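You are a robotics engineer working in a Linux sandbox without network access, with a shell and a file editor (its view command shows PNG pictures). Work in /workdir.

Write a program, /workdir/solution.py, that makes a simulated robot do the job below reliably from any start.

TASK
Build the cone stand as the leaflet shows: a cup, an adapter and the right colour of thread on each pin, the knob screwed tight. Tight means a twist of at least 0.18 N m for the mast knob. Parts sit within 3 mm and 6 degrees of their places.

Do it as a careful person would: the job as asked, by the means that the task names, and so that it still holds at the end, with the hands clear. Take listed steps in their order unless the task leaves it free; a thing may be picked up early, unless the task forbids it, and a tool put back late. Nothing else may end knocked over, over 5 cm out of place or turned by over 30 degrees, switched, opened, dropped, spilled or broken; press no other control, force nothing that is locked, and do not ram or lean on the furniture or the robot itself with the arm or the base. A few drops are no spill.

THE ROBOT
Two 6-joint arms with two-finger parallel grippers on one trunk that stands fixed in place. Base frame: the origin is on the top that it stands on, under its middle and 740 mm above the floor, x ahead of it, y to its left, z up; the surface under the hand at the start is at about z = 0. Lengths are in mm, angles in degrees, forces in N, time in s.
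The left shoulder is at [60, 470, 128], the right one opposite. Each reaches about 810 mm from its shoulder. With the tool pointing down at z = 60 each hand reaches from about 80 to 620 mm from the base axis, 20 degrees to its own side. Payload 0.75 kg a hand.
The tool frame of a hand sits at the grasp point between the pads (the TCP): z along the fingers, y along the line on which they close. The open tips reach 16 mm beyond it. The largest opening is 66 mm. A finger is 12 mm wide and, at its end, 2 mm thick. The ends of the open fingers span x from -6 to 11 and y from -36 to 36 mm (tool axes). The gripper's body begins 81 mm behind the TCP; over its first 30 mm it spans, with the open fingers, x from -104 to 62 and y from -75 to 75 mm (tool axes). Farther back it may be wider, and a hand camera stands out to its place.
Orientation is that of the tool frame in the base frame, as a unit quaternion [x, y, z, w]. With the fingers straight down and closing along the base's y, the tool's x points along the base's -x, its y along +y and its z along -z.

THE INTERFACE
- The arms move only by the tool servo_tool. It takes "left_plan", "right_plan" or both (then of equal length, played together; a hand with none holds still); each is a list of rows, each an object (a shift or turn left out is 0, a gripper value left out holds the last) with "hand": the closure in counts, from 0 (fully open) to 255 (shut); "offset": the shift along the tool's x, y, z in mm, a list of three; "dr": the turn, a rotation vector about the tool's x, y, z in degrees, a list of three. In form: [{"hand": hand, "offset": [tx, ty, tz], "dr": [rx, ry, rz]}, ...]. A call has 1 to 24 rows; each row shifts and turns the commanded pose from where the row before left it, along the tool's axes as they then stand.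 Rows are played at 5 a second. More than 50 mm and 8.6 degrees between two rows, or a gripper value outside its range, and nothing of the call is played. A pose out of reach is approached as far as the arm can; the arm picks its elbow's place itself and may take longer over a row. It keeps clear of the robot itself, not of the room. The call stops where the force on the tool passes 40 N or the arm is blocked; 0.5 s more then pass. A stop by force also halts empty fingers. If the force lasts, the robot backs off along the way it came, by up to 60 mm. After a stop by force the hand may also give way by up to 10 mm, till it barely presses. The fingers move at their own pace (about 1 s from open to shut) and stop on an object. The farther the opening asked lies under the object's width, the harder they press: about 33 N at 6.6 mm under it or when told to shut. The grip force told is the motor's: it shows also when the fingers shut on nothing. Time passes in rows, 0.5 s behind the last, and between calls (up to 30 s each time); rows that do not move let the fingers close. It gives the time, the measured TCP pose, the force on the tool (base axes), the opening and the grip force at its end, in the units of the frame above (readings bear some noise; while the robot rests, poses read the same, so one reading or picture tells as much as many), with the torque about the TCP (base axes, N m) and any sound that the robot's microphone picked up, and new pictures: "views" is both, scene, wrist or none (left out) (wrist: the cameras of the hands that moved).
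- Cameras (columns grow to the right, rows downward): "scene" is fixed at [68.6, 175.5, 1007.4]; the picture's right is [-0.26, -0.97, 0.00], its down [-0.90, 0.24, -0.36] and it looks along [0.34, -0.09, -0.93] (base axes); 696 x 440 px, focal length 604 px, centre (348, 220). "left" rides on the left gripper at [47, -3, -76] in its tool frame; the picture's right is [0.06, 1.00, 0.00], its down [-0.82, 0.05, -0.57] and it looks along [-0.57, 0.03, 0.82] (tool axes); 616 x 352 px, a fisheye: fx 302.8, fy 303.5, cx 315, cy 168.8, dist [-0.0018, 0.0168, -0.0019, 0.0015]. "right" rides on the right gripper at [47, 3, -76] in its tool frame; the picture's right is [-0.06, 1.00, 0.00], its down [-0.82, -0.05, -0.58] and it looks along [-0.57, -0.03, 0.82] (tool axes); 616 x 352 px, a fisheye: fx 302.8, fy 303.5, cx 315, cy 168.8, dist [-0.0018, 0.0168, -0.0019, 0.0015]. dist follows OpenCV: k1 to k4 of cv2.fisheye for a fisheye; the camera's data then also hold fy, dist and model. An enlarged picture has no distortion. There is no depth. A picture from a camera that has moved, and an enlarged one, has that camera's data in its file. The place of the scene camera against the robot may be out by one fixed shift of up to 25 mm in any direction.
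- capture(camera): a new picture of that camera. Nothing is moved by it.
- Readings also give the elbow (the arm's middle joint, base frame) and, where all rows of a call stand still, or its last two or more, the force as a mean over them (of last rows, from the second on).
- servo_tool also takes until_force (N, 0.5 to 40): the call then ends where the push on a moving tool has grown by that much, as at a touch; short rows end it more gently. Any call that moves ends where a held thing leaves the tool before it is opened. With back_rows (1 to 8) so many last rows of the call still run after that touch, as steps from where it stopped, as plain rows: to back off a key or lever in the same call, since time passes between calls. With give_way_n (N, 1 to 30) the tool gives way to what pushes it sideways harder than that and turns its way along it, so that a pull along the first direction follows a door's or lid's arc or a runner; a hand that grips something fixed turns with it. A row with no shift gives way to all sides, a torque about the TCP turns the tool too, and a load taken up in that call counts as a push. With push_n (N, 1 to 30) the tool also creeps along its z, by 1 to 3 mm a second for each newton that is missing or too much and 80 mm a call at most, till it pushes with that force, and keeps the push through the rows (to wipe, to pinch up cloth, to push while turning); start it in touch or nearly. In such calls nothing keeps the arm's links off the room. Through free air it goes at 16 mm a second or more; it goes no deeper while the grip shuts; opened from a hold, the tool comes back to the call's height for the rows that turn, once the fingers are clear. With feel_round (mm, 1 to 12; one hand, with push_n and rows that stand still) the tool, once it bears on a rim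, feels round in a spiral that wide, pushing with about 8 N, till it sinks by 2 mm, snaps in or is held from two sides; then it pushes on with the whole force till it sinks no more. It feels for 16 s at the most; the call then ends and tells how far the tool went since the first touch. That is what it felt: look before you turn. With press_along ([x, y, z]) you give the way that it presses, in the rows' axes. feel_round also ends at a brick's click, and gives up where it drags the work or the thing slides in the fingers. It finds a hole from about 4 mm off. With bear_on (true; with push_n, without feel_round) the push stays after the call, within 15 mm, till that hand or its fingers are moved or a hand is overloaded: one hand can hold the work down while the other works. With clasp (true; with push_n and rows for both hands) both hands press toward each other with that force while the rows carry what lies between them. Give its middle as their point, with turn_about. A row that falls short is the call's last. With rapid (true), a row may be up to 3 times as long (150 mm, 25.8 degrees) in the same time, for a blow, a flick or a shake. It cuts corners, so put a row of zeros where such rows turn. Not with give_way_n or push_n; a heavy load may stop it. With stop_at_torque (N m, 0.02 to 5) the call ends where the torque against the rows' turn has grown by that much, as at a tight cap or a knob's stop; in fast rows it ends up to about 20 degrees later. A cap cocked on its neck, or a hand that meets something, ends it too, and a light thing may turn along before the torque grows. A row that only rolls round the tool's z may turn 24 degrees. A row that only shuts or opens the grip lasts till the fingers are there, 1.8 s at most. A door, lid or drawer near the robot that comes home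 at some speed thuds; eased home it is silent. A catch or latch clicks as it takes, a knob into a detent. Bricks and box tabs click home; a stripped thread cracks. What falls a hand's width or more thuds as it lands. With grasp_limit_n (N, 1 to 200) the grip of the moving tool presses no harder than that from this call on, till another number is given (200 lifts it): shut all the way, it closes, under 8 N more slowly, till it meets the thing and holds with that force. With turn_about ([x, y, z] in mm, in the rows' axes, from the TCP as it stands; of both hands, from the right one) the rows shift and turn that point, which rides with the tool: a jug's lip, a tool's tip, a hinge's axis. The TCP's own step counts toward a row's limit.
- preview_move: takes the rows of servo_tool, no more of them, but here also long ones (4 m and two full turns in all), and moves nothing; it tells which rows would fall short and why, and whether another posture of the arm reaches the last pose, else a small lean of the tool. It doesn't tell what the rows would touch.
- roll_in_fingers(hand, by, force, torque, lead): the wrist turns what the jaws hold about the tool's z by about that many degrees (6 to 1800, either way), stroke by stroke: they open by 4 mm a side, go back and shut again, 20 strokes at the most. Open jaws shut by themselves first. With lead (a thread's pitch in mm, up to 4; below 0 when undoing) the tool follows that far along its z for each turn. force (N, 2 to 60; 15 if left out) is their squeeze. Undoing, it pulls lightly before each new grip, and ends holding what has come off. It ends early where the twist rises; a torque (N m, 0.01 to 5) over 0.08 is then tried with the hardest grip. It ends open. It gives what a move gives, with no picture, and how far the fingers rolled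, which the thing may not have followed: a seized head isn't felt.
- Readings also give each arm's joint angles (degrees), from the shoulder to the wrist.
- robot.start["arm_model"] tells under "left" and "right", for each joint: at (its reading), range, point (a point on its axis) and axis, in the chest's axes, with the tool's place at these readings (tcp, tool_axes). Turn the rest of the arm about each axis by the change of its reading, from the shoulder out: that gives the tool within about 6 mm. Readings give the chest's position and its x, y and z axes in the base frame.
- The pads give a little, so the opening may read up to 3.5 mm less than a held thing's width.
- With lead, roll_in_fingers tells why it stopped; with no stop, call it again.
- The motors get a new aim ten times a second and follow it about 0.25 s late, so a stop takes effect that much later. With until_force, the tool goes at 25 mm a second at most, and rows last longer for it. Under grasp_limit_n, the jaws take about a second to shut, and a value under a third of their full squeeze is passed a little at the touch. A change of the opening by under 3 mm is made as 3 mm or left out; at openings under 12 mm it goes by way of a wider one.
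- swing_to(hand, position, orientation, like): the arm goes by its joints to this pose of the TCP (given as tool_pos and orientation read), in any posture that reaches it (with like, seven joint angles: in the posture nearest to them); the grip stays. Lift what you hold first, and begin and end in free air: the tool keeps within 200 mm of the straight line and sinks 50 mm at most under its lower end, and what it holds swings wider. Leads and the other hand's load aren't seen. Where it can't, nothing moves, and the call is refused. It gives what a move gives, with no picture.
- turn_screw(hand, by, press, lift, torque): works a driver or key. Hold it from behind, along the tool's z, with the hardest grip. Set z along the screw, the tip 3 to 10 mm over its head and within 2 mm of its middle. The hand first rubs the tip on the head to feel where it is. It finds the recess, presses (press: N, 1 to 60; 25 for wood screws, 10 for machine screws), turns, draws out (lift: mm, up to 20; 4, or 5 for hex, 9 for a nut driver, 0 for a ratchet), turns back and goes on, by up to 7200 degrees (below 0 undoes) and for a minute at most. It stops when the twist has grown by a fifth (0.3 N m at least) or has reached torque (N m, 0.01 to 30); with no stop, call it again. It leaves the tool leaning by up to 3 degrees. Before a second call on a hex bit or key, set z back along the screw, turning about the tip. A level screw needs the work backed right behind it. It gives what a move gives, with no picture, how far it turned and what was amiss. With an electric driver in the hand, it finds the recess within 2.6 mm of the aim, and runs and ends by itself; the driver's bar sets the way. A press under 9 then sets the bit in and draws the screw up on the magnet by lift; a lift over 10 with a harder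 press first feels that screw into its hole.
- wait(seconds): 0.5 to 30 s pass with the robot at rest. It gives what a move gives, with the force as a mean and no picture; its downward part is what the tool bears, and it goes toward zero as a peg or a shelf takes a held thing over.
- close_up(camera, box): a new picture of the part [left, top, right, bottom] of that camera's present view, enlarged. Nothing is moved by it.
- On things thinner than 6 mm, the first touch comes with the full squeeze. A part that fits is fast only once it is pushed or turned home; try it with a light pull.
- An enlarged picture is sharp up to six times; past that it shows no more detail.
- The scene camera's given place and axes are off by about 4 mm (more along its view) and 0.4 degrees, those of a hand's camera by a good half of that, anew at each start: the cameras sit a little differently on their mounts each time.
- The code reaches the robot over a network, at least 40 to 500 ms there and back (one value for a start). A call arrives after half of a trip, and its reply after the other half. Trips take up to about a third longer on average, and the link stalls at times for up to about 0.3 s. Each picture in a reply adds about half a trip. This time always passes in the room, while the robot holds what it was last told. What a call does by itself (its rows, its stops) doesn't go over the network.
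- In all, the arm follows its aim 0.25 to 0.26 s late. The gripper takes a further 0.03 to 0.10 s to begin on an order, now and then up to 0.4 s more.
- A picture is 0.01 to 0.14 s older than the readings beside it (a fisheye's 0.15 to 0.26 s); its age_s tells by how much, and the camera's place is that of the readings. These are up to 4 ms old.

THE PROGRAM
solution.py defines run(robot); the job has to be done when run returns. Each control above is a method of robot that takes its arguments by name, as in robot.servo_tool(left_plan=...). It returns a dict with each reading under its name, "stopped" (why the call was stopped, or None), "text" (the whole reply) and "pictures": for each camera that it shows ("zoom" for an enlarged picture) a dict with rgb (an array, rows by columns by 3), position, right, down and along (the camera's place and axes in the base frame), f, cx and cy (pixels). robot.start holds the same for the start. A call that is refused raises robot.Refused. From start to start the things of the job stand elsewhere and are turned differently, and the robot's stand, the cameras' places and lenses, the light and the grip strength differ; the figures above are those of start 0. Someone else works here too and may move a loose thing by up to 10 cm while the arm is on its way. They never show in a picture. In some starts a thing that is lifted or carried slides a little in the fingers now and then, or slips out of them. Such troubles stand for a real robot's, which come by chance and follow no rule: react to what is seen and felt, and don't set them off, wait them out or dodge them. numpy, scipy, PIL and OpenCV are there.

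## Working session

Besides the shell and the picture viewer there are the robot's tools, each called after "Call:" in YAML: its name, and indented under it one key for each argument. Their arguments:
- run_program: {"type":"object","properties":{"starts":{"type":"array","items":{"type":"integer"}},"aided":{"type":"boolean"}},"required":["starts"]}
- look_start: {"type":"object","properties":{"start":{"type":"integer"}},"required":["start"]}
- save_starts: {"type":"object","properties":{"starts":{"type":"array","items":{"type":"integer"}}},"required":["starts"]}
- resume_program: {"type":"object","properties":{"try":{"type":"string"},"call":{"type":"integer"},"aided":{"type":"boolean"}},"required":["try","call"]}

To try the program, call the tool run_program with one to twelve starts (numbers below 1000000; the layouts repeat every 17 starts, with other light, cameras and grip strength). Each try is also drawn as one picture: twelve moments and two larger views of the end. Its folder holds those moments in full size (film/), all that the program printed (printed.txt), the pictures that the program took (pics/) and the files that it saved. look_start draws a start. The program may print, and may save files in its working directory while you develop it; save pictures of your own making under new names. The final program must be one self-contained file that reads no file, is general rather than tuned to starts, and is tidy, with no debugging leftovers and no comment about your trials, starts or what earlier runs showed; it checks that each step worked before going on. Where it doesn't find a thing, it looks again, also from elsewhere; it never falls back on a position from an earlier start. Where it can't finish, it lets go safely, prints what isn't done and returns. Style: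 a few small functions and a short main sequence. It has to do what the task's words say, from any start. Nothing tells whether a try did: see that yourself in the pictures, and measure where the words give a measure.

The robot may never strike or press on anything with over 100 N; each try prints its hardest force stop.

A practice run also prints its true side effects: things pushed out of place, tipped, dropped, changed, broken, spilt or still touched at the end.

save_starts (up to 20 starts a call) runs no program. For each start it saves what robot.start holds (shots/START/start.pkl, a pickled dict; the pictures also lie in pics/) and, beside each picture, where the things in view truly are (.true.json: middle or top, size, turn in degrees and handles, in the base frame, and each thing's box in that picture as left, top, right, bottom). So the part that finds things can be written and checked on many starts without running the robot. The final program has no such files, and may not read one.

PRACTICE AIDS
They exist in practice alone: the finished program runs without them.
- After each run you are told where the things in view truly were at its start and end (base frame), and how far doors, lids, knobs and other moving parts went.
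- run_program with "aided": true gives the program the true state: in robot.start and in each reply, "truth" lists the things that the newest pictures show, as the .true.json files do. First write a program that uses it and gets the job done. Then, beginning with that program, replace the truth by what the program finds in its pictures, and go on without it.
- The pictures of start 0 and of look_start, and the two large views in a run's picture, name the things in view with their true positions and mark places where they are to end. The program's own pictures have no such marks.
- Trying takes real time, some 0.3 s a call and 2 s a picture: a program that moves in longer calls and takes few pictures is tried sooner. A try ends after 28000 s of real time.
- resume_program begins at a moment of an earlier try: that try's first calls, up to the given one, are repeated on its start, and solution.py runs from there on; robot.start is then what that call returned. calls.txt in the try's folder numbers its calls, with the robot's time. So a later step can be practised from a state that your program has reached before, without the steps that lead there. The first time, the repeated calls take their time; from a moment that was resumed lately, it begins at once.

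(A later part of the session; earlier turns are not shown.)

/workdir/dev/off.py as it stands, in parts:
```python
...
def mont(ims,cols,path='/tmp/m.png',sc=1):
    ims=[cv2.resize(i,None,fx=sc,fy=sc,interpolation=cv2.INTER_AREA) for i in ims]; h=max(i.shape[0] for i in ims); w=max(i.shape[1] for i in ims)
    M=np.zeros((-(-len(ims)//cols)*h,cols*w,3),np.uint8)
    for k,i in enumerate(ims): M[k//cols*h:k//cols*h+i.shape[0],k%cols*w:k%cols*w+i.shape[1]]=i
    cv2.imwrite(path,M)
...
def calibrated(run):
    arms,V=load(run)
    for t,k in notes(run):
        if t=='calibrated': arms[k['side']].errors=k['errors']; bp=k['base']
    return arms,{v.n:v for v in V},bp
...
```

```bash
cd /workdir; cat src/g_work.py src/h_job.py src/z_dev.py
```

```text
# ---------------------------------------------------------------- handling

HOVER = 18  # how high a load waits over what it is to meet


def strain(q):
    """How awkward a posture is."""
    elbow, roll, bend, spin = np.degrees(q[2:])
    return (roll / 60) ** 2 + (spin / 110) ** 2 + 2 * max(0, 4.5 - elbow / 10) ** 2 + max(0, 3 - bend / 10) ** 2


class Plan:
    """The best way for an arm to carry a thing to one of some places; it costs TOUCH or more if there is none."""

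    def __init__(self, table, arm, thing, places, tilts, rise):
        self.table, self.arm, self.thing, self.kind, self.cost = table, arm, thing, thing.shape, np.inf
        for spare, (rank, hold), short, tilt in itertools.product((20, 9), enumerate(self.kind.holds), (0, 3, 6), tilts):
            grasp, opening = self.kind.grasp(hold, tilt, short), min(66, self.kind.width + spare)
            cost = 15 * (spare < 20) + 25 * (rank > 0) + 10 * short + abs(tilt) / 10
            if cost < self.cost:
                taking, start = self.stance([thing.pose], grasp, opening, 30)
                if cost + taking < min(self.cost, TOUCH):
                    giving, end = self.stance(places, grasp, self.kind.width + 8, rise)
                    if cost + taking + giving < self.cost:
                        self.cost, self.start, self.end = cost + taking + giving, start, end
                        self.hold, self.grasp, self.opening = hold, grasp, opening

    def stance(self, places, grasp, width, rise):
        """The cost of the best way to have the hand round the thing at one of the places, and the thing's pose for it."""
        arm, options, best = self.arm, [], (np.inf, None)
        for place in (place @ turn(Z, yaw) for place in places for yaw in self.kind.twins):
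            tool = place @ grasp
            if tool[2, 2] < -0.42 and abs(tool[2, 1]) < 0.55 and arm.reaches(tool):
                goals = tool, tool @ shift(-25 * Z), shift(rise * Z) @ tool
                if all(arm.reaches(arm.leaning(goal)) for goal in goals):
                    options.append((max(strain(arm.joints(goal)) for goal in goals) + 20 * abs(tool[2, 1]), place, tool))
        for cost, place, tool in sorted(options, key=lambda option: option[0]):
            if cost < best[0]:
                cost += self.table.crowding([tool, tool @ BACK_OFF], width, ignore=self.thing)
                best = min(best, (cost, place), key=lambda option: option[0])
        return best


def backed_off(arm, tool):
    """The pose behind this one, as far back as the arm reaches."""
    poses = [tool @ shift(-back * Z) for back in range(60, 0, -5)]
    return next((goal for goal in poses if arm.reaches(shift(3 * Z) @ goal)), tool)


def sight(table, arm, thing, spread):
    """Measures a thing in a close picture."""
    return locate(thing, [View(arm, thing.middle, thing.shape.radius + 15)], table.things, spread)


def pick(table, plan):
    """Takes the thing, after a close look at it."""
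    arm, thing, kind = plan.arm, plan.thing, plan.kind
    note('plan', kind=kind.name, side=arm.side, cost=plan.cost, grasp=plan.grasp, start=plan.start, end=plan.end)
    thing.pose = plan.start
    table.travel(arm, backed_off(arm, thing.pose @ plan.grasp))
    arm.open(66)
    table.astray.append(thing)
    if sight(table, arm, thing, (4, 4, 1.5, 2, 2, 2)) < 0.55:
        raise Trouble(f'the {kind.name} is not where it was')
    arm.open(plan.opening)
    tool = thing.pose @ plan.grasp
    arm.slide(*(arm.leaning(tool @ shift(-back * Z)) for back in (25, 3)), pace=15)
    arm.settle(arm.leaning(tool), 1.0)
    arm.shut(kind.force)
    note('shut', miss=gap(tool, arm.tool()), width=arm.width, force=arm.reply[arm.side + '_finger_force'])
    if not -6 < arm.width - kind.width < 5:
        raise Trouble(f'the fingers did not get the {kind.name}')
    table.forget(table.astray.pop())
    arm.load, arm.held, arm.origin = thing, inv(arm.tool()) @ thing.pose, thing.pose
    arm.held[1, 3] -= apply(arm.held, plan.hold)[1]
    arm.rise(70 if table.floor(thing.middle)[2] > MAT_TOP else 30)


def gauge(arm):
    """Measures how the load sits in the fingers, and tells whether it was seen there."""
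    load, kind, fits = arm.load, arm.load.shape, []
    view = View(arm, apply(arm.tool() @ arm.held, Z * min(kind.middle[2], 20)), min(kind.radius, 50) + 10)
    for spread in (2, 0.7, 2, 1.5, 5, 1.5), (5, 1, 5, 2, 12, 2):
        if not fits or fits[0][0] < 0.6:
            load.pose = view.tool @ arm.held
            fits.append((locate(load, [view], [], spread, view.tool @ shift(Z * kind.depth)), load.pose))
    score, load.pose = max(fits, key=lambda fit: fit[0])
    arm.held = inv(view.tool) @ load.pose if score > 0.4 else arm.held
    return score > 0.4


def holding(arm, place, height=0.0):
    """The tool's pose that holds the load so high over the place."""
    return arm.leaning(place @ shift(Z * height) @ inv(arm.held), arm.held[:3, 3])


def release(arm):
    """Lets go and backs off."""
    thing, arm.load = arm.load, None
    thing.pose = arm.tool() @ arm.held
    arm.open(thing.shape.width + 8)
    arm.slide(backed_off(arm, arm.tool()), pace=15)
    arm.open(66)
    return thing


def set_down(table, arm, place):
    table.travel(arm, holding(arm, shift(30 * Z) @ place))
    gauge(arm)
    arm.slide(holding(arm, shift(5 * Z) @ place), pace=12)
    arm.slide(holding(arm, shift(-1 * Z) @ place), pace=3, free=False)
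    table.astray.append(arm.load)
    thing = release(arm)
    if thing.pose[2, 2] > 0.9:
        thing.pose = level(thing.pose, thing.pose[2, 3])
    if sight(table, arm, thing, (2, 2, 3, 3, 3, 2)) < 0.5:
        raise Trouble('a part did not stay where it was put')
    table.loose.insert(0, table.astray.pop())


def restage(table, thing, patience):
    """Sets the thing down where both arms reach it: in its usual way, leaning so that it rights itself, or ready for that."""
    kind, plans = thing.shape, []
    tilts = [0] + [way * tilt for tilt in (10, 20, 35, 45, 55, 70, 90, 110, 125, 140) for way in (1, -1)]
    for rest, yaws in (kind.rests[0], (90, -90)), (turn(Y, 17), range(0, 360 * kind.round, 45)), (kind.lying, (45, 175, -45, -175)):
        if not plans or min(plan.cost for plan in plans) > patience:
            places = table.free_places(thing, [turn(Z, yaw) @ rest for yaw in yaws])
            plans += [Plan(table, arm, thing, places, tilts, 30) for arm in (table.left, table.right)]
    plan = min(plans, key=lambda plan: plan.cost)
    if plan.cost >= TOUCH:
        table.astray.append(thing)
        raise Trouble(f'the {kind.name} lies where no hand can take it')
    pick(table, plan)
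    set_down(table, plan.arm, plan.end)


def fetch(table, kind, place, rise):
    """Gets a part into the left hand, so held that it can go to the place; gives that place as the hand needs it turned."""
    for patience in 100, 200, 300, 400:
        thing = table.find(kind)
        plan = Plan(table, table.left, thing, [place], kind.tilts, rise)
        if plan.cost < patience:
            pick(table, plan)
            return plan.end
        restage(table, thing, patience)
    raise Trouble(f'the {kind.name} cannot be brought within reach')


def free_hands(table):
    """Puts a load back where it was taken from, and gets the hands away from the parts."""
    for arm in sorted((table.left, table.right), key=lambda arm: arm.load is None):
        arm.call('wait', seconds=2)
        arm.aim = None
        if arm.load and arm.width < 5:
            arm.load.pose = arm.tool() @ arm.held
            table.astray.append(arm.load)
            arm.load = None
        if arm.load:
            arm.rise(70)
            set_down(table, arm, arm.origin)
        elif arm.width < 60:
            arm.open(arm.width + 10)
            arm.slide(backed_off(arm, arm.tool()), free=False)
            arm.open(66)


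# ---------------------------------------------------------------- the job

TIGHT = 0.18  # N m


def side_view(table, point, yaw, radius):
    """A view from the side by the right hand's camera, at a yaw to the row of pins, with the left hand staying where it is."""
    table.working, low = table.right, point[2] < 100
    return table.look(table.right, point, heading(table.base.pose[:, 0]) % 180 + yaw, 40 if low else 50, 320 if low else 260, radius)


def anchor(view, mates, mouth, things):
    """Corrects the view's camera by the mates round the mouth, roughly by the first and finely by the last, if it shows them."""
    rough = (1.5, 1.5, .7, .1, .1, 1) if view.arm.side == 'left' else (4, 4, 3.5, .1, .1, 2)
    for mate, spread in (mates[0], rough), (mates[-1], (.7, .7, .5, .1, .1, 1)):
        seen = Thing(mate.shape, mate.pose)
        score = locate(seen, [view], [thing for thing in things if thing is not mate], spread, shift(mouth))
        view.fix = shift(mouth - apply(seen.pose @ inv(mate.pose), mouth)) @ view.fix
    return score > 0.45


def witness(table, load):
    """Measures the left hand's load against the socket or the mast's head, from two sides; tells whether these are there."""
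    arm, mast, bar = table.left, table.part(MAST), table.part(BAR)
    mouth, things = apply(table.base.pose, Z * (PLATE_TOP + STUD_TOP if mast else SOCKET_TOP)), table.things + arm.body()[:2]
    if load.shape is MAST:
        mates = [table.base, Thing(SOCKET, table.base.pose)]
        sights = [(View(arm, mouth + 20 * Z, 45), mates), (side_view(table, mouth + 20 * Z, -42, 45), mates)]
    elif load.shape is BAR:
        yaws = sorted((-50, -18), key=lambda yaw: abs(yaw + 90 - heading(table.right.tool()[:, 2])))
        sights = [(side_view(table, mouth, yaw, 65), [mast]) for yaw in yaws]
    else:
        sights = [(View(arm, mouth, 65), [bar]), (side_view(table, mouth, -50, 35), [bar, mast])]
    views = [view for view, mates in sights if anchor(view, mates, mouth, things + [load])]
    pivot, spread = pose(load.pose[:3, 3], arm.tool()[:3, :3]), (3, 1.5, 3, 1.5, 5 if load.shape is MAST else 2, 1)
    if views and locate(load, views, things, spread, pivot, tries=20) > 0.4:
        arm.held = inv(arm.tool()) @ load.pose
    return bool(views)


def aim(table, arm, seat):
    """Measures the hovering load and what it is to meet; gives its place."""
    base, before = table.base, table.base.pose
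    if not gauge(arm):
        raise Trouble(f'the {arm.load.shape.name} is not in the fingers as it should be')
    if arm.load.shape in (MAST, BAR, KNOB):
        there = witness(table, arm.load)
    else:
        there = locate(base, [View(arm, (before @ seat)[:3, 3], 250)], table.things + [arm.load], (1, 1, .01, .01, .01, .3)) > 0.45
    if not there:
        base.pose = before
        table.astray.append(base)
        raise Trouble('the base is not where it was')
    return base.pose @ seat


def height(arm, place):
    """How high the load is over its place."""
    return (inv(place) @ arm.tool() @ arm.held)[2, 3]


def enter(arm, place, mouth):
    """Lines the load up with the mouth, which it meets at that height over its place, and tells whether it went in."""
    arm.settle(holding(arm, place, mouth + HOVER - 3), 1.0)
    arm.slide(holding(arm, place, mouth + 4), pace=6)
    arm.trim(arm.held[:3, 3], apply(place, Z * mouth), arm.load.shape.play)
    note('trimmed', at=(inv(place) @ arm.tool() @ arm.held)[:3, 3], steps=np.degrees(arm.steps_to(arm.held[:3, 3], apply(place, Z * mouth))[3:5]))
    for depth in (5, 10) if arm.load.shape.play > 0.5 else (5,):
        arm.dip(arm.held[:3, 3], apply(place, Z * (mouth - depth)))
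        note('dipped' if depth == 5 else 'deeper', at=(inv(place) @ arm.tool() @ arm.held)[:3, 3] - Z * mouth, force=arm.reply[arm.side + '_contact_force'])
        if height(arm, place) < mouth - 2.2:
            return True
    return False


def lower(arm, place, mouth):
    """Lowers the load to its place and tells whether it got there."""
    for stage in sorted({max(mouth - 14, -1), -1}, reverse=True):
        for extra in 0, 2:
            if not extra or height(arm, place) > stage + 3.5:
                arm.slide(holding(arm, place, stage - extra), pace=10, free=False)
                note('lowered', level=stage, at=(inv(place) @ arm.tool() @ arm.held)[:3, 3], force=arm.reply[arm.side + '_contact_force'])
        if height(arm, place) > stage + 4:
            return False
    return True


def insert(table, kind, seat, mouth):
    """Fetches a part and puts it on its pin, socket, spigot or stud, as far as it goes without turning."""
    arm = table.left
    seat = inv(table.base.pose) @ fetch(table, kind, table.base.pose @ seat, mouth + HOVER)
    table.travel(arm, holding(arm, table.base.pose @ seat, mouth + HOVER))
    for _ in range(6):
        place = aim(table, arm, seat)
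        if enter(arm, place, mouth) and (kind is KNOB or lower(arm, place, mouth)):
            return
        arm.slide(holding(arm, place, mouth + HOVER), pace=12, free=False)
    raise Trouble(f'the {kind.name} does not go home')


def seated(table, thing, seat):
    """Looks whether the thing is on its seat, from where the left hand is and then from elsewhere."""
    kind, place = thing.shape, table.base.pose @ seat
    for yaw in None, -75, -15:
        thing.pose = place
        if yaw is None:
            view = View(table.left, thing.middle, kind.radius + 15)
        else:
            view = table.look(table.left, thing.middle, yaw, 10, 200 + kind.radius / 2, kind.radius + 15)
        if locate(thing, [view], table.things, (2, 2, 3, 3, 3, 2)) > 0.55:
            miss = gap(place, thing.pose)
            note('seated?', kind=kind.name, miss=miss)
            if norm(miss[:2]) < 8 and -3 < miss[2] < (8 if kind is KNOB else 3) and norm(miss[3:5]) < 5:
                thing.pose = place
                return True
    return False


def recover(table, kind, seat):
    """Frees the hands and looks for what has gone astray, which may have dropped onto its seat."""
    free_hands(table)
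    while table.astray:
        thing = table.astray.pop()
        point = thing.middle
        table.forget(thing)
        if thing is table.base:
            table.follow_base()
        elif thing.shape is kind and norm((point - (table.base.pose @ seat)[:3, 3])[:2]) < 30 and seated(table, thing, seat):
            table.fitted.append(thing)
        else:
            table.search(thing.shape, table.floor(point))


def put_on(table, kind, seat, mouth):
    """Puts a part on its seat and sees that it is there."""
    insert(table, kind, seat, mouth)
    table.astray.append(table.left.load)
    if not seated(table, release(table.left), seat):
        raise Trouble(f'the {kind.name} is not on its seat')
    table.fitted.append(table.astray.pop())


def over(arm, knob, height, yaw=None):
    """The tool's pose at a height over the knob's foot; unless a yaw is given, the wrist stays rolled as it is."""
    goal = shift(apply(knob.pose, Z * height)) @ hand_down(heading(-arm.tool()[:, 0]) if yaw is None else yaw)
    return arm.leaning(goal, Z * (height - 10))


def regrip(table, force):
    """Lets go of the knob, winds the wrist back, looks and takes hold again."""
    arm, knob = table.left, table.part(KNOB)
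    arm.open(KNOB.width + 28)
    arm.take_aim()
    arm.slide(over(arm, knob, 34), pace=10)
    arm.roll(ROLL_LIMIT, 23)
    table.astray.append(knob)
    if sight(table, arm, knob, (2, 2, 3, .1, .1, .1)) < 0.5:
        raise Trouble('the knob is not on its stud')
    arm.settle(over(arm, knob, 21.5), 1.0)
    arm.shut(force)
    if not -6 < arm.width - KNOB.width < 4:
        raise Trouble('the fingers did not get the knob')
    table.astray.pop()


def steady(table):
    """Sets the right hand's fingers round the bar's end, so that the knob cannot drag the bar askew."""
    arm, bar = table.right, table.part(BAR).pose
    fork = bar @ turn(Z, 180 * (bar[1, 0] > 0)) @ shift(112, 0, BAR_TOP / 2) @ hand_down(180, 70)
    table.working = arm
    table.travel(arm, backed_off(arm, fork))
    arm.slide(fork @ shift(-3 * Z), pace=12)
    arm.settle(fork, 1.0)
    arm.open(BAR.width + 4)


def tighten(arm, friction):
    """Turns on in small steps till the knob is well tight or works out of the fingers; gives the twist that it got."""
    twists, most, width = [], 0, arm.width
    while most < 1.5 * TIGHT and len(twists) < 36 and arm.width > width - 2:
        if arm.roll(np.degrees(arm.aim[5]) - 4, 2):
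            break
        twists.append(arm.twist - friction)
        most = max(most, sum(twists[-6:]) / 6)
    note('tightened', most=most, twists=twists, friction=friction, heard=arm.reply.get('heard'))
    return most


def check_head(table):
    """Sees that the knob is down on the bar, and that the bar lies along the row of pins."""
    bar, knob = Thing(BAR, table.part(BAR).pose), Thing(KNOB, table.part(KNOB).pose)
    for yaw in -50, 10:
        view, bar.pose, knob.pose = side_view(table, knob.middle, yaw, 65), table.part(BAR).pose, table.part(KNOB).pose
        score = locate(bar, [view], [knob], (1.5, 1.5, 1.5, .5, .5, 3))
        knob.pose = bar.pose @ shift(Z * (BAR_TOP + 1))
        score = min(score, locate(knob, [view], [bar], (.3, .3, 2, .1, .1, .1)))
        lift, skew = (inv(bar.pose) @ knob.pose)[2, 3] - BAR_TOP, gap(table.base.pose, bar.pose)[5]
        note('head', score=score, lift=lift, skew=skew)
        if score > 0.4 and lift < 1.5 and abs(skew) < 4.5:
            return
    raise Trouble('the knob is not down on a straight bar')


def screw(table):
    """Runs the knob down its thread and tightens it."""
    arm, knob, friction = table.left, table.part(KNOB), [0.04]
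    table.travel(arm, over(arm, knob, 50, heading(knob.middle - arm.chain.points[1])))
    steady(table)
    for _ in range(16):
        regrip(table, 12)
        if not arm.roll(-ROLL_LIMIT, 16, sink=1.5, stop_at_torque=0.12):
            friction.append(arm.twist)
            note('stroke', Tq=friction[-1], w=arm.width)
            continue
        regrip(table, 200)
        if tighten(arm, np.median(friction)) > 1.15 * TIGHT:
            free_hands(table)
            return check_head(table)
    raise Trouble('the knob does not get tight')


def persist(table, action, remedy, tries):
    """Does an action; where something goes wrong, applies the remedy and tries again."""
    for attempt in range(tries):
        try:
            if attempt:
                remedy()
            return action()
        except (Trouble, table.left.robot.Refused) as trouble:
            note('TROUBLE', what=str(trouble))
            reason = trouble
    raise Trouble(reason)


def fit(table, kind, seat, mouth):
    """Does one step of the leaflet."""
    count = len(table.fitted)

    def step():
        if len(table.fitted) == count:
            put_on(table, kind, seat, mouth)
        if kind is KNOB:
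            screw(table)
    persist(table, step, lambda: recover(table, kind, seat), 10)


# The leaflet's steps: the part, its seat's x and height on the base, and the height at which it meets its pin, socket or stud.
STEPS = ([(CUP, x, PLATE_TOP, PIN_TOP) for x in PINS]
         + [(ADAPTER, x, PLATE_TOP + CUP_FLOOR, PIN_TOP) for x in PINS]
         + [(cone, x, PLATE_TOP + CUP_FLOOR, PIN_TOP) for cone, x in zip(CONES, PINS)]
         + [(MAST, 0, PLATE_TOP, SOCKET_TOP), (BAR, 0, PLATE_TOP + SHOULDER, PLATE_TOP + SHOULDER + 6.75),
            (KNOB, 0, PLATE_TOP + SHOULDER + BAR_TOP, PLATE_TOP + STUD_TOP)])


def run(robot):
    robot = dev_start(robot)
    table, steps = Table(robot), list(STEPS)
    try:
        persist(table, table.survey, lambda: free_hands(table), 3)
        while steps:
            kind, x, z, mouth = steps[0]
            snap(table)
            fit(table, kind, shift(x, 0, z), mouth - z)
            steps.pop(0)
    except (Trouble, robot.Refused) as trouble:
        print(f'Gave up, as {trouble}. Not done:', ', '.join(step[0].name for step in steps))
    for action in free_hands, lambda table: table.park(table.right), lambda table: table.park(table.left):
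        with contextlib.suppress(Trouble, robot.Refused):
            action(table)

def note(tag, /, **k):
    np.set_printoptions(precision=2, suppress=True, linewidth=200)
    f = lambda v: ('%.2f' % v if isinstance(v, float) else str(np.r_[v[:3, 3], gap(np.eye(4), v)[3:]]) if np.shape(v) == (4, 4) else str(np.array(v)) if isinstance(v, (list, tuple)) else str(v))
    line = ' '.join([str(getattr(DEV.get('rec'), 'n', '')), tag] + ['%s=%s' % (a, f(b)) for a, b in k.items()])
    if DEV.get('rec'):
        DEV['rec'].note(tag, **k)
        open('log.txt', 'a').write(line + '\n')
    else:
        print(line)
DEV = {}

def note_fit(thing, start, views, things, spread, pivot, score, tries):
    if DEV.get('rec'):
        name = lambda t: getattr(t.shape, 'name', None)
        DEV['rec'].note('fit', kind=name(thing), start=start, end=thing.pose, views=[v.n for v in views], spread=spread, pivot=pivot, score=score,
                        things=[(name(t), t.pose) for t in things if name(t) and t is not thing], why=__import__('sys')._getframe(2).f_code.co_name)
        open('log.txt', 'a').write('%d   fit %s %s score=%.2f tries=%d moved=%s\n' % (DEV['rec'].n, __import__('sys')._getframe(2).f_code.co_name, name(thing), score, tries, gap(inv(pivot) @ start, inv(pivot) @ thing.pose)))

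def snap(T):
    import pickle
    if DEV.get('rec'):
        nm = lambda t: t.shape.name if hasattr(t.shape, 'name') else 'post' if t.shape is POST else 'furniture' if t.shape is FURNITURE else 'rest ' + [k.name for k in RESTS if RESTS[k] is t.shape][0]
        arm = lambda a: dict(errors=a.errors, lag=a.lag, lag_cov=a.lag_cov, aim=a.aim, reply={k: v for k, v in a.reply.items() if k != 'pictures'}, held=a.held, load=a.load and nm(a.load))
        pickle.dump(dict(left=arm(T.left), right=arm(T.right), working=T.working.side, **{k: [(nm(t), t.pose) for t in getattr(T, k)] for k in ('fixtures', 'loose', 'fitted')}),
                    open(DEV.get('dir', '.') + '/snap_%d.pkl' % DEV['rec'].n, 'wb'))
        note('snap', fitted=len(T.fitted))

def resumed(robot, run, n):
    import pickle
    from rec import read
    L = read(f"/workdir/runs/{run}/rec.pkl") if DEV.get("rec") else [(0, 0, robot.start)]
    robot.start = ([k['start'] for name, k, r in L if name == 'note:start'] + [L[0][2]])[0]
    S, T = pickle.load(open(f'/workdir/runs/{run}/snap_{n}.pkl', 'rb')), Table(robot)
    K = {k.name: k for k in [BASE, MAT, CUP, ADAPTER, MAST, BAR, KNOB] + CONES} | {'post': POST, 'furniture': FURNITURE} | {'rest ' + k.name: v for k, v in RESTS.items()}
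    for k in 'fixtures', 'loose', 'fitted':
        setattr(T, k, [Thing(K[a], p) for a, p in S[k]])
    T.mat, T.base, T.working = T.fixtures[2], T.fixtures[3], getattr(T, S['working'])
    for a in T.left, T.right:
        r = S[a.side].pop('reply'); a.__dict__.update(S[a.side]); a.side == S['working'] and a.reply.update(r); a.aim = a.aim if a.aim is None or a.aim.shape == (6,) else a.chain.inverse(a.aim); a.load = a.load and Thing(K[a.load], np.eye(4))
        if DEV.get('rec'): note('calibrated', side=a.side, errors=a.errors, base=T.base.pose)
    if DEV.get('rec'): DEV['rec'].note('start', start=robot.start); DEV['rec'].n = n
    return T

def dev_start(robot):
    import sys; sys.path.insert(0, '/workdir/dev')
    from rec import Rec
    DEV['rec'] = Rec(robot)
    return DEV['rec']
```

```bash
cd /workdir; grep -n "TROUBLE\|stopped\|refound\|head\|tightened\|snap\|seated?" runs/032_start142/log.txt | cut -c1-220 | head -120; ls runs/032_start142 | head -30
```

```text
36:56 snap fitted=0
48:91 seated? kind=cup miss=[-0.78  0.07 -0.1   0.02  0.26 -0.  ]
49:91 snap fitted=1
60:124 seated? kind=cup miss=[ 0.19 -0.31 -0.18 -0.11 -0.04  0.  ]
61:124 snap fitted=2
72:149 seated? kind=cup miss=[-0.4  -0.27  0.29  0.01  0.21 -0.  ]
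73:149 snap fitted=3
84:177 seated? kind=cup miss=[ 0.44  0.21  0.73 -0.07  0.05 -0.  ]
85:177 snap fitted=4
89:187   [servo_tool stopped: stopped in row 8 (left hand): the held thing left the tool; the commanded pose is now the measured one]
90:187 TROUBLE what=a move was stopped: stopped in row 8 (left hand): the held thing left the tool; the commanded pose is now the measured one
93:202 refound kind=adapter middle=[386.7  312.32  17.24] z=[ 0.59 -0.8  -0.12]
110:249 seated? kind=adapter miss=[ 0.39 -0.63  0.09 -0.05  0.05 -0.17]
111:249 snap fitted=5
123:274 seated? kind=adapter miss=[ 0.15  0.04  0.43 -0.05  0.02 -0.2 ]
124:274 snap fitted=6
135:296 seated? kind=adapter miss=[ 0.18 -0.36  0.88 -0.11 -0.17  0.05]
136:296 snap fitted=7
147:318 seated? kind=adapter miss=[-0.06 -0.11  0.62 -0.02 -0.1  -0.05]
148:318 snap fitted=8
165:370 seated? kind=red cone miss=[ 0.81 -1.32  1.09 -0.01  0.01  0.05]
166:370 snap fitted=9
177:393 seated? kind=yellow cone miss=[ 0.12 -0.9   1.48 -0.15 -0.05  0.22]
178:393 snap fitted=10
189:417 seated? kind=green cone miss=[ 0.65 -0.57  1.1  -0.11 -0.06  0.41]
190:417 snap fitted=11
201:440 seated? kind=blue cone miss=[ 0.35 -0.67  1.56 -0.07 -0.12  0.25]
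202:440 snap fitted=12
225:493 seated? kind=mast miss=[-0.99  1.68  0.19  0.13  0.66 -0.22]
226:493 snap fitted=13
240:523 seated? kind=bar miss=[-0.7  -0.74  1.03  0.46 -0.43 -0.2 ]
241:523 snap fitted=14
256:559 TROUBLE what=the knob is not on its seat
682:763 TROUBLE what=no knob is to be seen
1139:1002 TROUBLE what=no knob is to be seen
1511:1194 TROUBLE what=no knob is to be seen
1946:1433 TROUBLE what=no knob is to be seen
2364:1625 TROUBLE what=no knob is to be seen
2760:1814 TROUBLE what=no knob is to be seen
3173:2013 TROUBLE what=no knob is to be seen
3538:2200 TROUBLE what=no knob is to be seen
3942:2400 TROUBLE what=no knob is to be seen
calls.txt
film
film.png
log.txt
pics
printed.txt
rec.pkl
snap_124.pkl
snap_149.pkl
snap_177.pkl
snap_249.pkl
snap_274.pkl
snap_296.pkl
snap_318.pkl
snap_370.pkl
snap_393.pkl
snap_417.pkl
snap_440.pkl
snap_493.pkl
snap_523.pkl
snap_56.pkl
snap_91.pkl
solution.py
```

View /workdir/runs/032_start142/film.png

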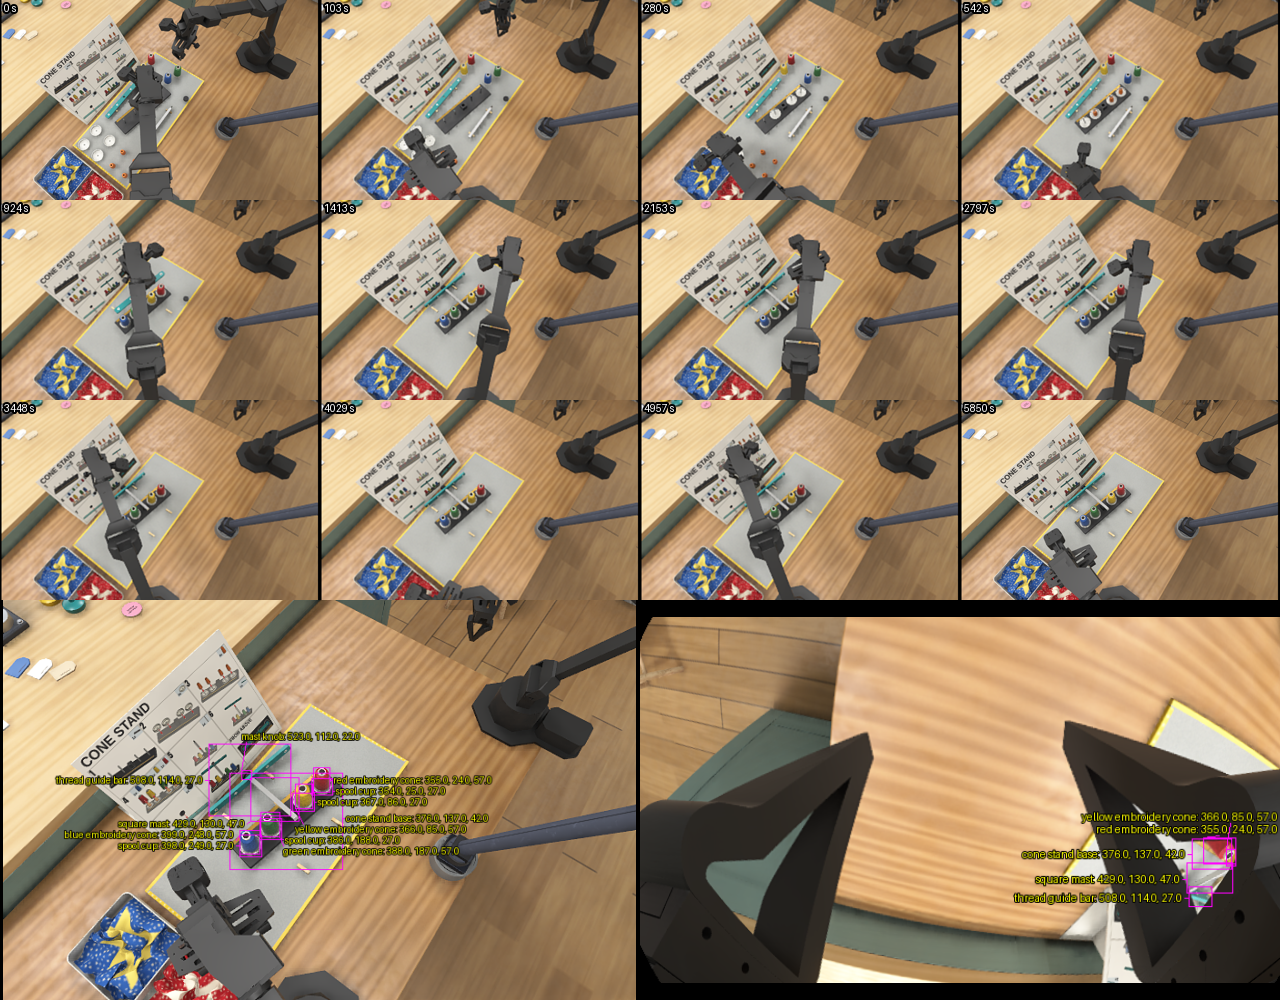

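```bash
cd /workdir; sed -n 203,275p runs/032_start142/log.txt | cut -c1-260; sed -n 520,562p runs/032_start142/calls.txt | cut -c1-200
```

```text
440 plan kind=mast side=left cost=11.03 grasp=[ -6.93   0.    56.     0.   120.     0.  ] start=[261.38 239.57  23.31  69.18  68.92 -69.16] end=[371.78 135.88  21.     0.    -0.   -10.98]
444   fit sight mast score=0.94 tries=2 moved=[ 0.11  1.05 -2.54 -0.91 -0.06  0.01]
448 shut miss=[ 0.6  -0.95  0.3  -0.15 -0.03 -0.13] width=11.00 force=32.90
453   fit gauge mast score=0.80 tries=10 moved=[ 0.77  0.41 -3.29 -0.16  2.26  0.22]
457   fit anchor base score=0.56 tries=10 moved=[-0.47  1.64 -0.67  0.   -0.01 -0.12]
457   fit anchor None score=0.82 tries=2 moved=[ 0.17 -0.01 -0.19  0.    0.01 -0.08]
457   fit anchor base score=0.72 tries=10 moved=[-0.83  0.72 -1.47 -0.01 -0.01 -0.43]
457   fit anchor None score=0.82 tries=2 moved=[ 0.01 -0.01 -0.01 -0.01 -0.    0.14]
457   fit witness mast score=0.89 tries=2 moved=[-1.11 -1.53  0.61 -0.15 -1.24 -0.06]
465 trimmed at=[ 0.38 -0.59 34.24] steps=[-0.02  0.01]
466 dipped at=[ 0.47  0.41 -1.  ] force=[-1.4  1.3  2. ]
468   fit gauge mast score=0.80 tries=10 moved=[ 1.3   1.56 -1.4   0.28  1.33  0.56]
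472   fit anchor base score=0.57 tries=10 moved=[-0.29  1.45 -0.61  0.   -0.   -0.06]
472   fit anchor None score=0.82 tries=2 moved=[ 0.19 -0.01 -0.19  0.    0.01 -0.1 ]
472   fit anchor base score=0.73 tries=10 moved=[-0.9   0.4  -1.58 -0.01 -0.    0.29]
472   fit anchor None score=0.82 tries=2 moved=[ 0.01  0.01 -0.01 -0.01 -0.    0.11]
472   fit witness mast score=0.85 tries=2 moved=[-0.8  -1.41  0.93  0.14 -0.98 -0.06]
486 trimmed at=[ 0.23 -0.81 34.13] steps=[-0.05  0.08]
487 dipped at=[-0.77 -0.1  -5.55] force=[ 1.6 -0.1 -1.4]
488 lowered level=16 at=[-0.25 -0.15 14.41] force=[ 0.8 -0.2 -1.8]
489 lowered level=-1 at=[-0.14 -0.24  0.58] force=[0.  0.8 0.9]
493   fit seated mast score=0.86 tries=2 moved=[-0.99  1.68  0.19  0.13  0.66 -0.22]
493 seated? kind=mast miss=[-0.99  1.68  0.19  0.13  0.66 -0.22]
493 snap fitted=13
493 plan kind=bar side=left cost=5.83 grasp=[ -0.    0.   12.5   0.  180.    0. ] start=[481.42 149.58  18.25  -0.63   0.62 -89.96] end=[ 371.78  135.88  191.      0.     -0.   -100.98]
500   fit sight bar score=0.95 tries=2 moved=[ 0.24 -0.39  0.32  0.12 -0.18  0.01]
504 shut miss=[ 0.67 -0.07  0.85  0.07 -0.36 -0.09] width=21.40 force=32.70
508   fit gauge bar score=0.82 tries=2 moved=[-0.65  0.12 -0.03 -0.26 -0.14 -0.16]
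514   fit anchor mast score=0.76 tries=10 moved=[-0.1   1.28 -1.2   0.01  0.01 -0.12]
514   fit anchor mast score=0.77 tries=10 moved=[-0.02  0.06 -0.01  0.01  0.01 -0.02]
514   fit anchor mast score=0.73 tries=10 moved=[ 0.49  1.28 -0.05 -0.   -0.   -0.69]
514   fit anchor mast score=0.74 tries=10 moved=[ 0.05  0.06 -0.02  0.   -0.   -0.37]
514   fit witness bar score=0.84 tries=2 moved=[ 0.98  1.88 -1.23 -0.96 -0.08 -0.08]
517 trimmed at=[-0.27 -0.13 10.09] steps=[0.04 0.07]
518 dipped at=[-0.29  0.07 -4.76] force=[ 0.3 -1.4  0.3]
519 lowered level=-1 at=[0.44 1.86 0.05] force=[ 2.  -1.8  4. ]
523   fit seated bar score=0.95 tries=2 moved=[-0.7  -0.74  1.03  0.46 -0.43 -0.2 ]
523 seated? kind=bar miss=[-0.7  -0.74  1.03  0.46 -0.43 -0.2 ]
523 snap fitted=14
523 plan kind=knob side=left cost=4.04 grasp=[ -0.   0.  20.   0. 180.   0.] start=[ 229.59  -21.95    7.76    1.13    0.63 -104.58] end=[ 371.78  135.88  200.      0.     -0.   -100.98]
529   fit sight knob score=0.86 tries=2 moved=[-0.15 -0.73 -0.57 -0.39  0.57  0.05]
533 shut miss=[ 0.38  0.17 -0.33  0.02 -0.1   0.13] width=24.10 force=18.70
538   fit gauge knob score=0.80 tries=10 moved=[ 0.47  0.19 -0.48 -0.12 -1.01 -0.  ]
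542   fit anchor bar score=0.87 tries=2 moved=[-0.88 -0.81  0.41  0.   -0.   -0.16]
542   fit anchor bar score=0.86 tries=2 moved=[-0.    0.01  0.07  0.01 -0.   -0.16]
542   fit anchor bar score=0.93 tries=2 moved=[ 0.17  0.77 -0.61  0.03  0.01  0.14]
542   fit anchor mast score=0.83 tries=2 moved=[-0.32  0.38 -0.01  0.01  0.01 -0.03]
542   fit witness knob score=0.69 tries=20 moved=[ 1.33  0.69 -0.04 -0.01  0.77 -0.  ]
546 trimmed at=[-0.23 -0.73 12.46] steps=[-0.07 -0.02]
547 dipped at=[-0.23  0.97 -2.97] force=[-0.7  2.  -2.9]
551   fit seated knob score=0.36 tries=10 moved=[ 2.93  1.64  2.28 -0.02  0.19  0.06]
556   fit seated knob score=0.12 tries=10 moved=[-2.27  0.1  -0.5  -0.   -1.27 -0.01]
559   fit seated knob score=0.19 tries=10 moved=[ 0.18  0.15  0.77 -0.22 -0.17  0.  ]
559 TROUBLE what=the knob is not on its seat
562   fit seated knob score=0.22 tries=10 moved=[ 0.23 -0.1   0.96  0.19  0.38  0.02]
565   fit seated knob score=0.16 tries=10 moved=[-2.75 -0.09 -0.4   0.17 -0.31 -0.03]
568   fit seated knob score=0.19 tries=10 moved=[ 1.    0.14  0.84 -0.22 -0.33  0.01]
575   fit detect knob score=0.45 tries=10 moved=[-0.5  -0.57  1.89  0.78  3.15 -0.8 ]
575 detect kind=knob place=[353. 165.  32.] score=0.45 middle=[346.43 164.87  38.85] z=[-0.98  0.19  0.11] clear=5.07
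575   fit detect knob score=0.45 tries=10 moved=[ 0.68 -1.06 -2.75  1.47 -0.18  1.2 ]
575 detect kind=knob place=[323.  54.  32.] score=0.45 middle=[323.45  54.46  27.01] z=[-0.    1.    0.03] clear=-6.09
575   fit detect knob score=0.41 tries=10 moved=[-0.41  0.12  0.61 -3.77  1.11 -1.42]
575 detect kind=knob place=[365. 225.  32.] score=0.41 middle=[361.08 217.74  34.48] z=[ 0.21  0.97 -0.11] clear=-0.04
575   fit detect knob score=0.51 tries=10 moved=[ 0.2   0.34 -0.37  5.34  0.96 -0.22]
575 detect kind=knob place=[500. 141.  19.] score=0.51 middle=[501.92 133.06  21.76] z=[-0.08  0.98  0.18] clear=0.59
575 detect kind=knob place=[356. 126.  32.] score=0.25 middle=[353.92 126.48  31.87] z=[-1.    0.02  0.07] clear=-4.46
579   fit detect knob score=0.69 tries=10 moved=[-0.68  0.91  3.69 -0.8   0.85 -0.67]
579 detect kind=knob place=[524. 108.  19.] score=0.69 middle=[521.58 111.58  26.83] z=[-0.97  0.17  0.17] clear=5.67
579   fit detect knob score=0.54 tries=10 moved=[ 2.16 10.41 -0.99 -0.43 -0.89 -0.59]
579 detect kind=knob place=[497. 138.  19.] score=0.54 middle=[504.35 148.07  22.03] z=[-0.97  0.2  -0.12] clear=0.46
579   fit detect knob score=0.42 tries=10 moved=[ 0.3   0.6  -1.65  1.91  2.17 -0.19]
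579 detect kind=knob place=[365. 228.  32.] score=0.42 middle=[364.5  222.32  25.96] z=[ 0.04 -0.05  1.  ] clear=-3.10
579   fit detect knob score=0.41 tries=10 moved=[-0.12 -0.02 -0.9   0.04  0.58  0.01]
520 914.0 s servo_tool
521 916.4 s servo_tool
522 917.8 s servo_tool
523 917.8 s close_up
524 919.2 s swing_to
525 923.9 s servo_tool
526 924.6 s swing_to
527 930.2 s servo_tool
528 931.2 s servo_tool
529 931.2 s close_up
530 932.6 s servo_tool
531 935.6 s servo_tool
532 937.2 s servo_tool
533 939.1 s servo_tool
534 941.3 s servo_tool
535 942.0 s swing_to
536 947.7 s servo_tool
537 948.5 s servo_tool
538 948.5 s close_up
539 948.7 s close_up
540 949.5 s swing_to
541 954.8 s servo_tool
542 954.8 s close_up
543 957.6 s servo_tool
544 959.5 s servo_tool
545 961.0 s servo_tool
546 962.4 s servo_tool
547 964.8 s servo_tool
548 965.9 s servo_tool
549 968.3 s servo_tool
550 969.6 s servo_tool
551 969.7 s close_up
552 970.7 s swing_to
553 976.0 s servo_tool
554 976.8 s swing_to
555 979.4 s servo_tool
556 979.7 s close_up
557 980.8 s swing_to
558 984.1 s servo_tool
559 984.2 s close_up
560 987.0 s wait
561 989.5 s wait
562 989.6 s close_up
```

```bash
cd /workdir; cat dev/off.py | head -80; cat dev/t37.py; cat dev/sf.py; cat dev/rec.py
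```

```text
"""dev: offline replay helpers"""
import sys,time,pickle; sys.path.insert(0,'/workdir/dev')
import sol; from sol import *; from rec import read; import tab
np.set_printoptions(precision=2,suppress=True,linewidth=170)
class FakeRobot:
    def __init__(s,start): s.start=start
def load(run):
    L=read(f'/workdir/runs/{run}/rec.pkl'); rb=FakeRobot(([k['start'] for n,k,r in L if n=='note:start']+[L[0][2]])[0]); arms={s:Arm(rb,s,dict(rb.start)) for s in('left','right')}; views=[]; tag=None; n=0
    for name,k,r in L[1:]:
        if name.startswith('note'):
            if name=='note:view': tag=k.get('name')
            continue
        n=r.get('n',n+1)
        if name=='close_up' and k['camera']!='scene':
            v=View.__new__(View); v.read(arms[k['camera']],r['pictures']['zoom']); v.tag=tag; v.n=n; v.side=k['camera']; views.append(v)
        elif 'left_tool_pos' in r:
            for a in arms.values(): a.reply=r
    return arms,views
def overlay(view,things,others=(),reach=3,sc=1,fingers=False,**o):
    im=cv2.resize(view.rgb[...,::-1],None,fx=sc,fy=sc,interpolation=cv2.INTER_CUBIC)
    dot=lambda p,c,r=14: cv2.circle(im,tuple(int(v) for v in ((p+.5)*sc-.5)*16),r,c,-1,cv2.LINE_AA,4)
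    for t in things:
        fr=inv(view.camera)@t.pose; rows=t.shape.edges; f=np.einsum('ni,nki->nk',inv(fr)[:3,3]-rows[:,0],rows[:,2:4])>0; rows=rows[f[:,0]!=f[:,1]]
        rows=rows[view.shows(apply(t.pose,rows[:,0]),{t,*others},**o)]
        for p in view.pixels(apply(fr,rows[:,0])): dot(p,(0,0,255))
        tr=Trace(view,t,others,reach,**o)
        for p,m in zip(view.pixels(apply(fr,tr.points)),tr.misses()):
            if abs(m)<1: dot(p,(0,255,0))
    if fingers:
        P=apply(inv(view.camera)@view.tool,view.hand.skin); P=P[P[:,2]>3]
        for p in view.pixels(P):
            if abs(p).max()<2000: dot(p,(255,0,255),10)
    cv2.putText(im,str(getattr(view,'n','')),(3,16),0,.6,(255,0,255),2)
    return im
def mont(ims,cols,path='/tmp/m.png',sc=1):
    ims=[cv2.resize(i,None,fx=sc,fy=sc,interpolation=cv2.INTER_AREA) for i in ims]; h=max(i.shape[0] for i in ims); w=max(i.shape[1] for i in ims)
    M=np.zeros((-(-len(ims)//cols)*h,cols*w,3),np.uint8)
    for k,i in enumerate(ims): M[k//cols*h:k//cols*h+i.shape[0],k%cols*w:k%cols*w+i.shape[1]]=i
    cv2.imwrite(path,M)
def notes(run):
    return [(n[5:],k) for n,k,r in read(f'/workdir/runs/{run}/rec.pkl') if n.startswith('note')]
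def calibrated(run):
    arms,V=load(run)
    for t,k in notes(run):
        if t=='calibrated': arms[k['side']].errors=k['errors']; bp=k['base']
    return arms,{v.n:v for v in V},bp
KINDS={k.name:k for k in [BASE,MAT,CUP,ADAPTER,MAST,BAR,KNOB]+CONES}
def fits(run):
    """recorded fits: dicts with live views and things"""
    arms,V,bp=calibrated(run); out=[]
    for t,k in notes(run):
        if t=='fit':
            k=dict(k); k['n']=k['views'][-1]; k['views']=[V[n] for n in k['views']]; k['things']=[Thing(KINDS[n],p) for n,p in k['things']]; k['run']=run; out.append(k)
    return out
def refit(k,**o):
    t=Thing(KINDS[k['kind']],k['start']); s=locate(t,k['views'],k['things'],o.pop('spread',k['spread']),k['pivot'],**o); return t,s
def show(k,t=None,**o):
    t=t or Thing(KINDS[k['kind']],k['end']); im=overlay(k['views'][-1],[t],k['things'],**o)
    cv2.putText(im,k['run'],(60,16),0,.5,(255,0,255),1); return im
from off import *
arms,V,bp=calibrated(sys.argv[1]); a=arms['left']
L=read(f'/workdir/runs/{sys.argv[1]}/rec.pkl')
print(a.errors, np.degrees(a.chain.low),np.degrees(a.chain.high)); P=a.chain.points; print(P, norm(P[2]-P[1]),norm(P[4]-P[2]))
for n,k,r in L:
    if r and 'left_tool_pos' in r and int(sys.argv[2])<=r.get('n',0)<=int(sys.argv[3]):
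        a.reply=r; q=a.q; rows=k.get('left_plan') or []
        print(r['n'],n[:5],len(rows),'L' if rows or k.get('hand')=='left' else '-',np.array(r['left_joint angles'])[[0,1,3,4,5,6]],None if q is None else np.degrees(q).round(1),None if q is None else a.tool()[:3,3].round(1), None if q is None else '%.1f'%np.degrees(np.arccos(-a.tool()[2,2])),np.array(r['left_contact_force']),r['left_grip_width'],'%.2f'%a.twist,(r['stopped'] or '')[:30], 'SHORT' if 'short' in r['text'] or 'reach' in r['text'] else '')
"""sf.py run n n n: overlays of recorded fits, refitted with the present code"""
from off import *
F=fits(sys.argv[1]); ims=[]
for n in sys.argv[2:]:
    for k in F:
        if k['n']==int(n):
            t,s=refit(k); print(n,k['kind'],k['why'],'was %.2f now %.2f'%(k['score'],s),gap(inv(k['pivot'])@k['start'],inv(k['pivot'])@t.pose)); ims.append(show(k,t))
mont(ims,2 if len(ims)<5 else 3,sc=1 if len(ims)<5 else .8)
import pickle,time,atexit
class Rec:
    """dev: records all calls and replies"""
    def __init__(s,robot):
        s._r=robot; s.start=robot.start; s.Refused=robot.Refused; s.f=open('rec.pkl','wb'); s.n=0; pickle.dump(('start',{},robot.start),s.f)
    def __getattr__(s,n):
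        def f(**k):
            t=time.time(); r=getattr(s._r,n)(**k); r['wall']=time.time()-t; r['cpu']=time.process_time(); s.n+=1; r['n']=s.n; s.last=r; pickle.dump((n,k,r),s.f); s.f.flush()
            if r.get('stopped'): open('log.txt','a').write('%d   [%s stopped: %s]\n'%(s.n,n,r['stopped']))
            return r
        return f
    def note(s,tag,/,**k): pickle.dump(('note:'+tag,k,None),s.f); s.f.flush()
def read(path):
    L=[]
    with open(path,'rb') as f:
        while True:
            try: L.append(pickle.load(f))
            except EOFError: return L
```

```bash
cd /workdir/dev; cat > t52.py <<'E'
from off import *
arms,V,bp=calibrated(sys.argv[1])
ims=[]
for n in map(int,sys.argv[2:]):
    im=V[n].rgb[...,::-1].copy(); cv2.putText(im,str(n),(3,16),0,.6,(255,0,255),2); ims.append(im)
mont(ims,2 if len(ims)<5 else 3,sc=1 if len(ims)<5 else .75)
E
python t52.py 032_start142 538 539 542 551 556 559; python t37.py 032_start142 535 556
```

```text
[ 0.02  0.01  1.43  0.18 -0.33 -0.01 -0.05  0.29  0.1   0.3   1.23  1.3   1.27 -0.99 -3.38 -0.08  0.15 -0.01] [-175. -104.    2. -175. -105. -175.] [175.  70. 178. 175. 126. 175.]
[[ 59.71 470.02  80.2 ]
 [ 59.71 470.02 128.2 ]
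 [127.14 388.05 415.1 ]
 [254.21 233.7  418.6 ]
 [317.74 156.43 420.4 ]
 [316.14 158.23 315.6 ]] 305.9058217861857 300.00540727797284
535 swing 0 L [ 71.   38.1  65.6  -0.2  75.3 -34.9] [ 71.   38.2  65.5  -0.2  75.4 -34.9] [229.8 -23.2  53.8] 0.8 [0.1 0.9 0. ] 24.1 0.01  
536 servo 24 L [ 46.6  20.6  58.   -0.1  99.7 -55.4] [ 46.6  20.7  57.9  -0.1  99.7 -55.5] [373.5 136.9 247. ] 0.3 [-3.1  1.7 -2. ] 24.1 0.01  
537 servo 1 L [ 46.6  20.6  57.9  -0.1  99.9 -55.4] [ 46.6  20.7  57.9  -0.2 100.  -55.4] [373.  137.4 247. ] 0.2 [-0.5  0.7 -0.7] 24.1 0.03  
540 swing 0 - [ 46.6  20.6  57.9  -0.1  99.9 -55.4] [ 46.6  20.7  57.8  -0.2 100.  -55.4] [373.  137.3 247.1] 0.2 [-0.2  0.9 -0.5] 24.1 0.02  
541 servo 0 - [ 46.6  20.6  57.9  -0.1  99.9 -55.4] [ 46.6  20.7  57.7  -0.2 100.  -55.5] [373.  137.2 247.2] 0.2 [-0.2  0.8 -0.4] 24.1 -0.02  
543 servo 6 L [ 47.   20.9  58.2  -0.1  99.8 -55. ] [ 47.   21.   58.2  -0.1  99.8 -55.1] [370.6 134.9 243. ] 0.5 [-0.6  1.5 -1. ] 24.1 0.01  
544 servo 7 L [ 47.1  20.6  61.   -0.2  97.5 -55. ] [ 47.1  20.6  61.   -0.2  97.5 -55.1] [370.4 134.6 231.4] 0.6 [-1.   1.7 -1.9] 24.1 0.07  
545 servo 4 L [ 47.1  20.6  61.   -0.2  97.5 -55. ] [ 47.1  20.6  60.9  -0.2  97.5 -55.1] [370.4 134.6 231.6] 0.6 [ 0.1  0.3 -0.5] 24.1 0.05  
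546 servo 4 L [ 47.1  20.6  60.9  -0.2  97.5 -55. ] [ 47.1  20.5  61.   -0.2  97.4 -55.1] [370.5 134.6 231.7] 0.5 [-0.1 -0.1 -0.5] 24.1 0.02  
547 servo 9 L [ 47.1  21.4  60.9  -0.4  97.5 -55. ] [ 47.1  21.4  61.   -0.4  97.4 -55.1] [372.3 134.  225.2] 1.3 [-0.7  2.  -2.9] 24.1 0.00  
548 servo 2 L [ 47.1  21.4  60.9  -0.3  97.5 -55.1] [ 47.   21.4  61.   -0.3  97.4 -55.1] [372.1 134.1 225.3] 1.3 [-1.   1.  -2.2] 34.1 0.02  
549 servo 9 L [ 47.1  26.3  41.3  -0.3 112.5 -55. ] [ 47.1  26.4  41.3  -0.3 112.6 -55. ] [372.2 133.4 284.5] 1.8 [-3.6  2.9 -2.6] 34.1 0.01  
550 servo 2 L [ 47.   26.3  41.3  -0.2 112.3 -55. ] [ 47.1  26.4  41.1  -0.2 112.5 -55.1] [372.4 132.6 284.9] 1.5 [0.2 0.1 0.4] 66.0 0.01  
552 swing 0 - [ 47.   26.3  41.3  -0.2 112.3 -55. ] [ 47.   26.3  41.3  -0.2 112.3 -55.1] [372.5 132.5 285. ] 1.4 [ 1.3 -0.4 -0.1] 66.0 0.05  
553 servo 0 - [ 47.   26.3  41.3  -0.1 112.3 -55. ] [ 47.   26.3  41.2  -0.2 112.4 -55.1] [372.5 132.6 285.2] 1.4 [ 0.3 -0.1  0. ] 66.0 0.01  
554 swing 0 L [ 47.   26.3  41.3  -0.1 112.3 -55. ] [ 47.   26.3  41.2  -0.2 112.4 -55.1] [372.5 132.6 285.3] 1.4 [ 0.2 -0.8  1.6] 66.0 0.02  
555 servo 10 L [ 40.1   7.2  64.8   5.6  98.3 -35. ] [ 40.1   7.1  64.9   5.7  98.1 -35.1] [361.2 188.7 314.1] 10.0 [-0.3  0.7  0.5] 66.0 -0.02  
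```

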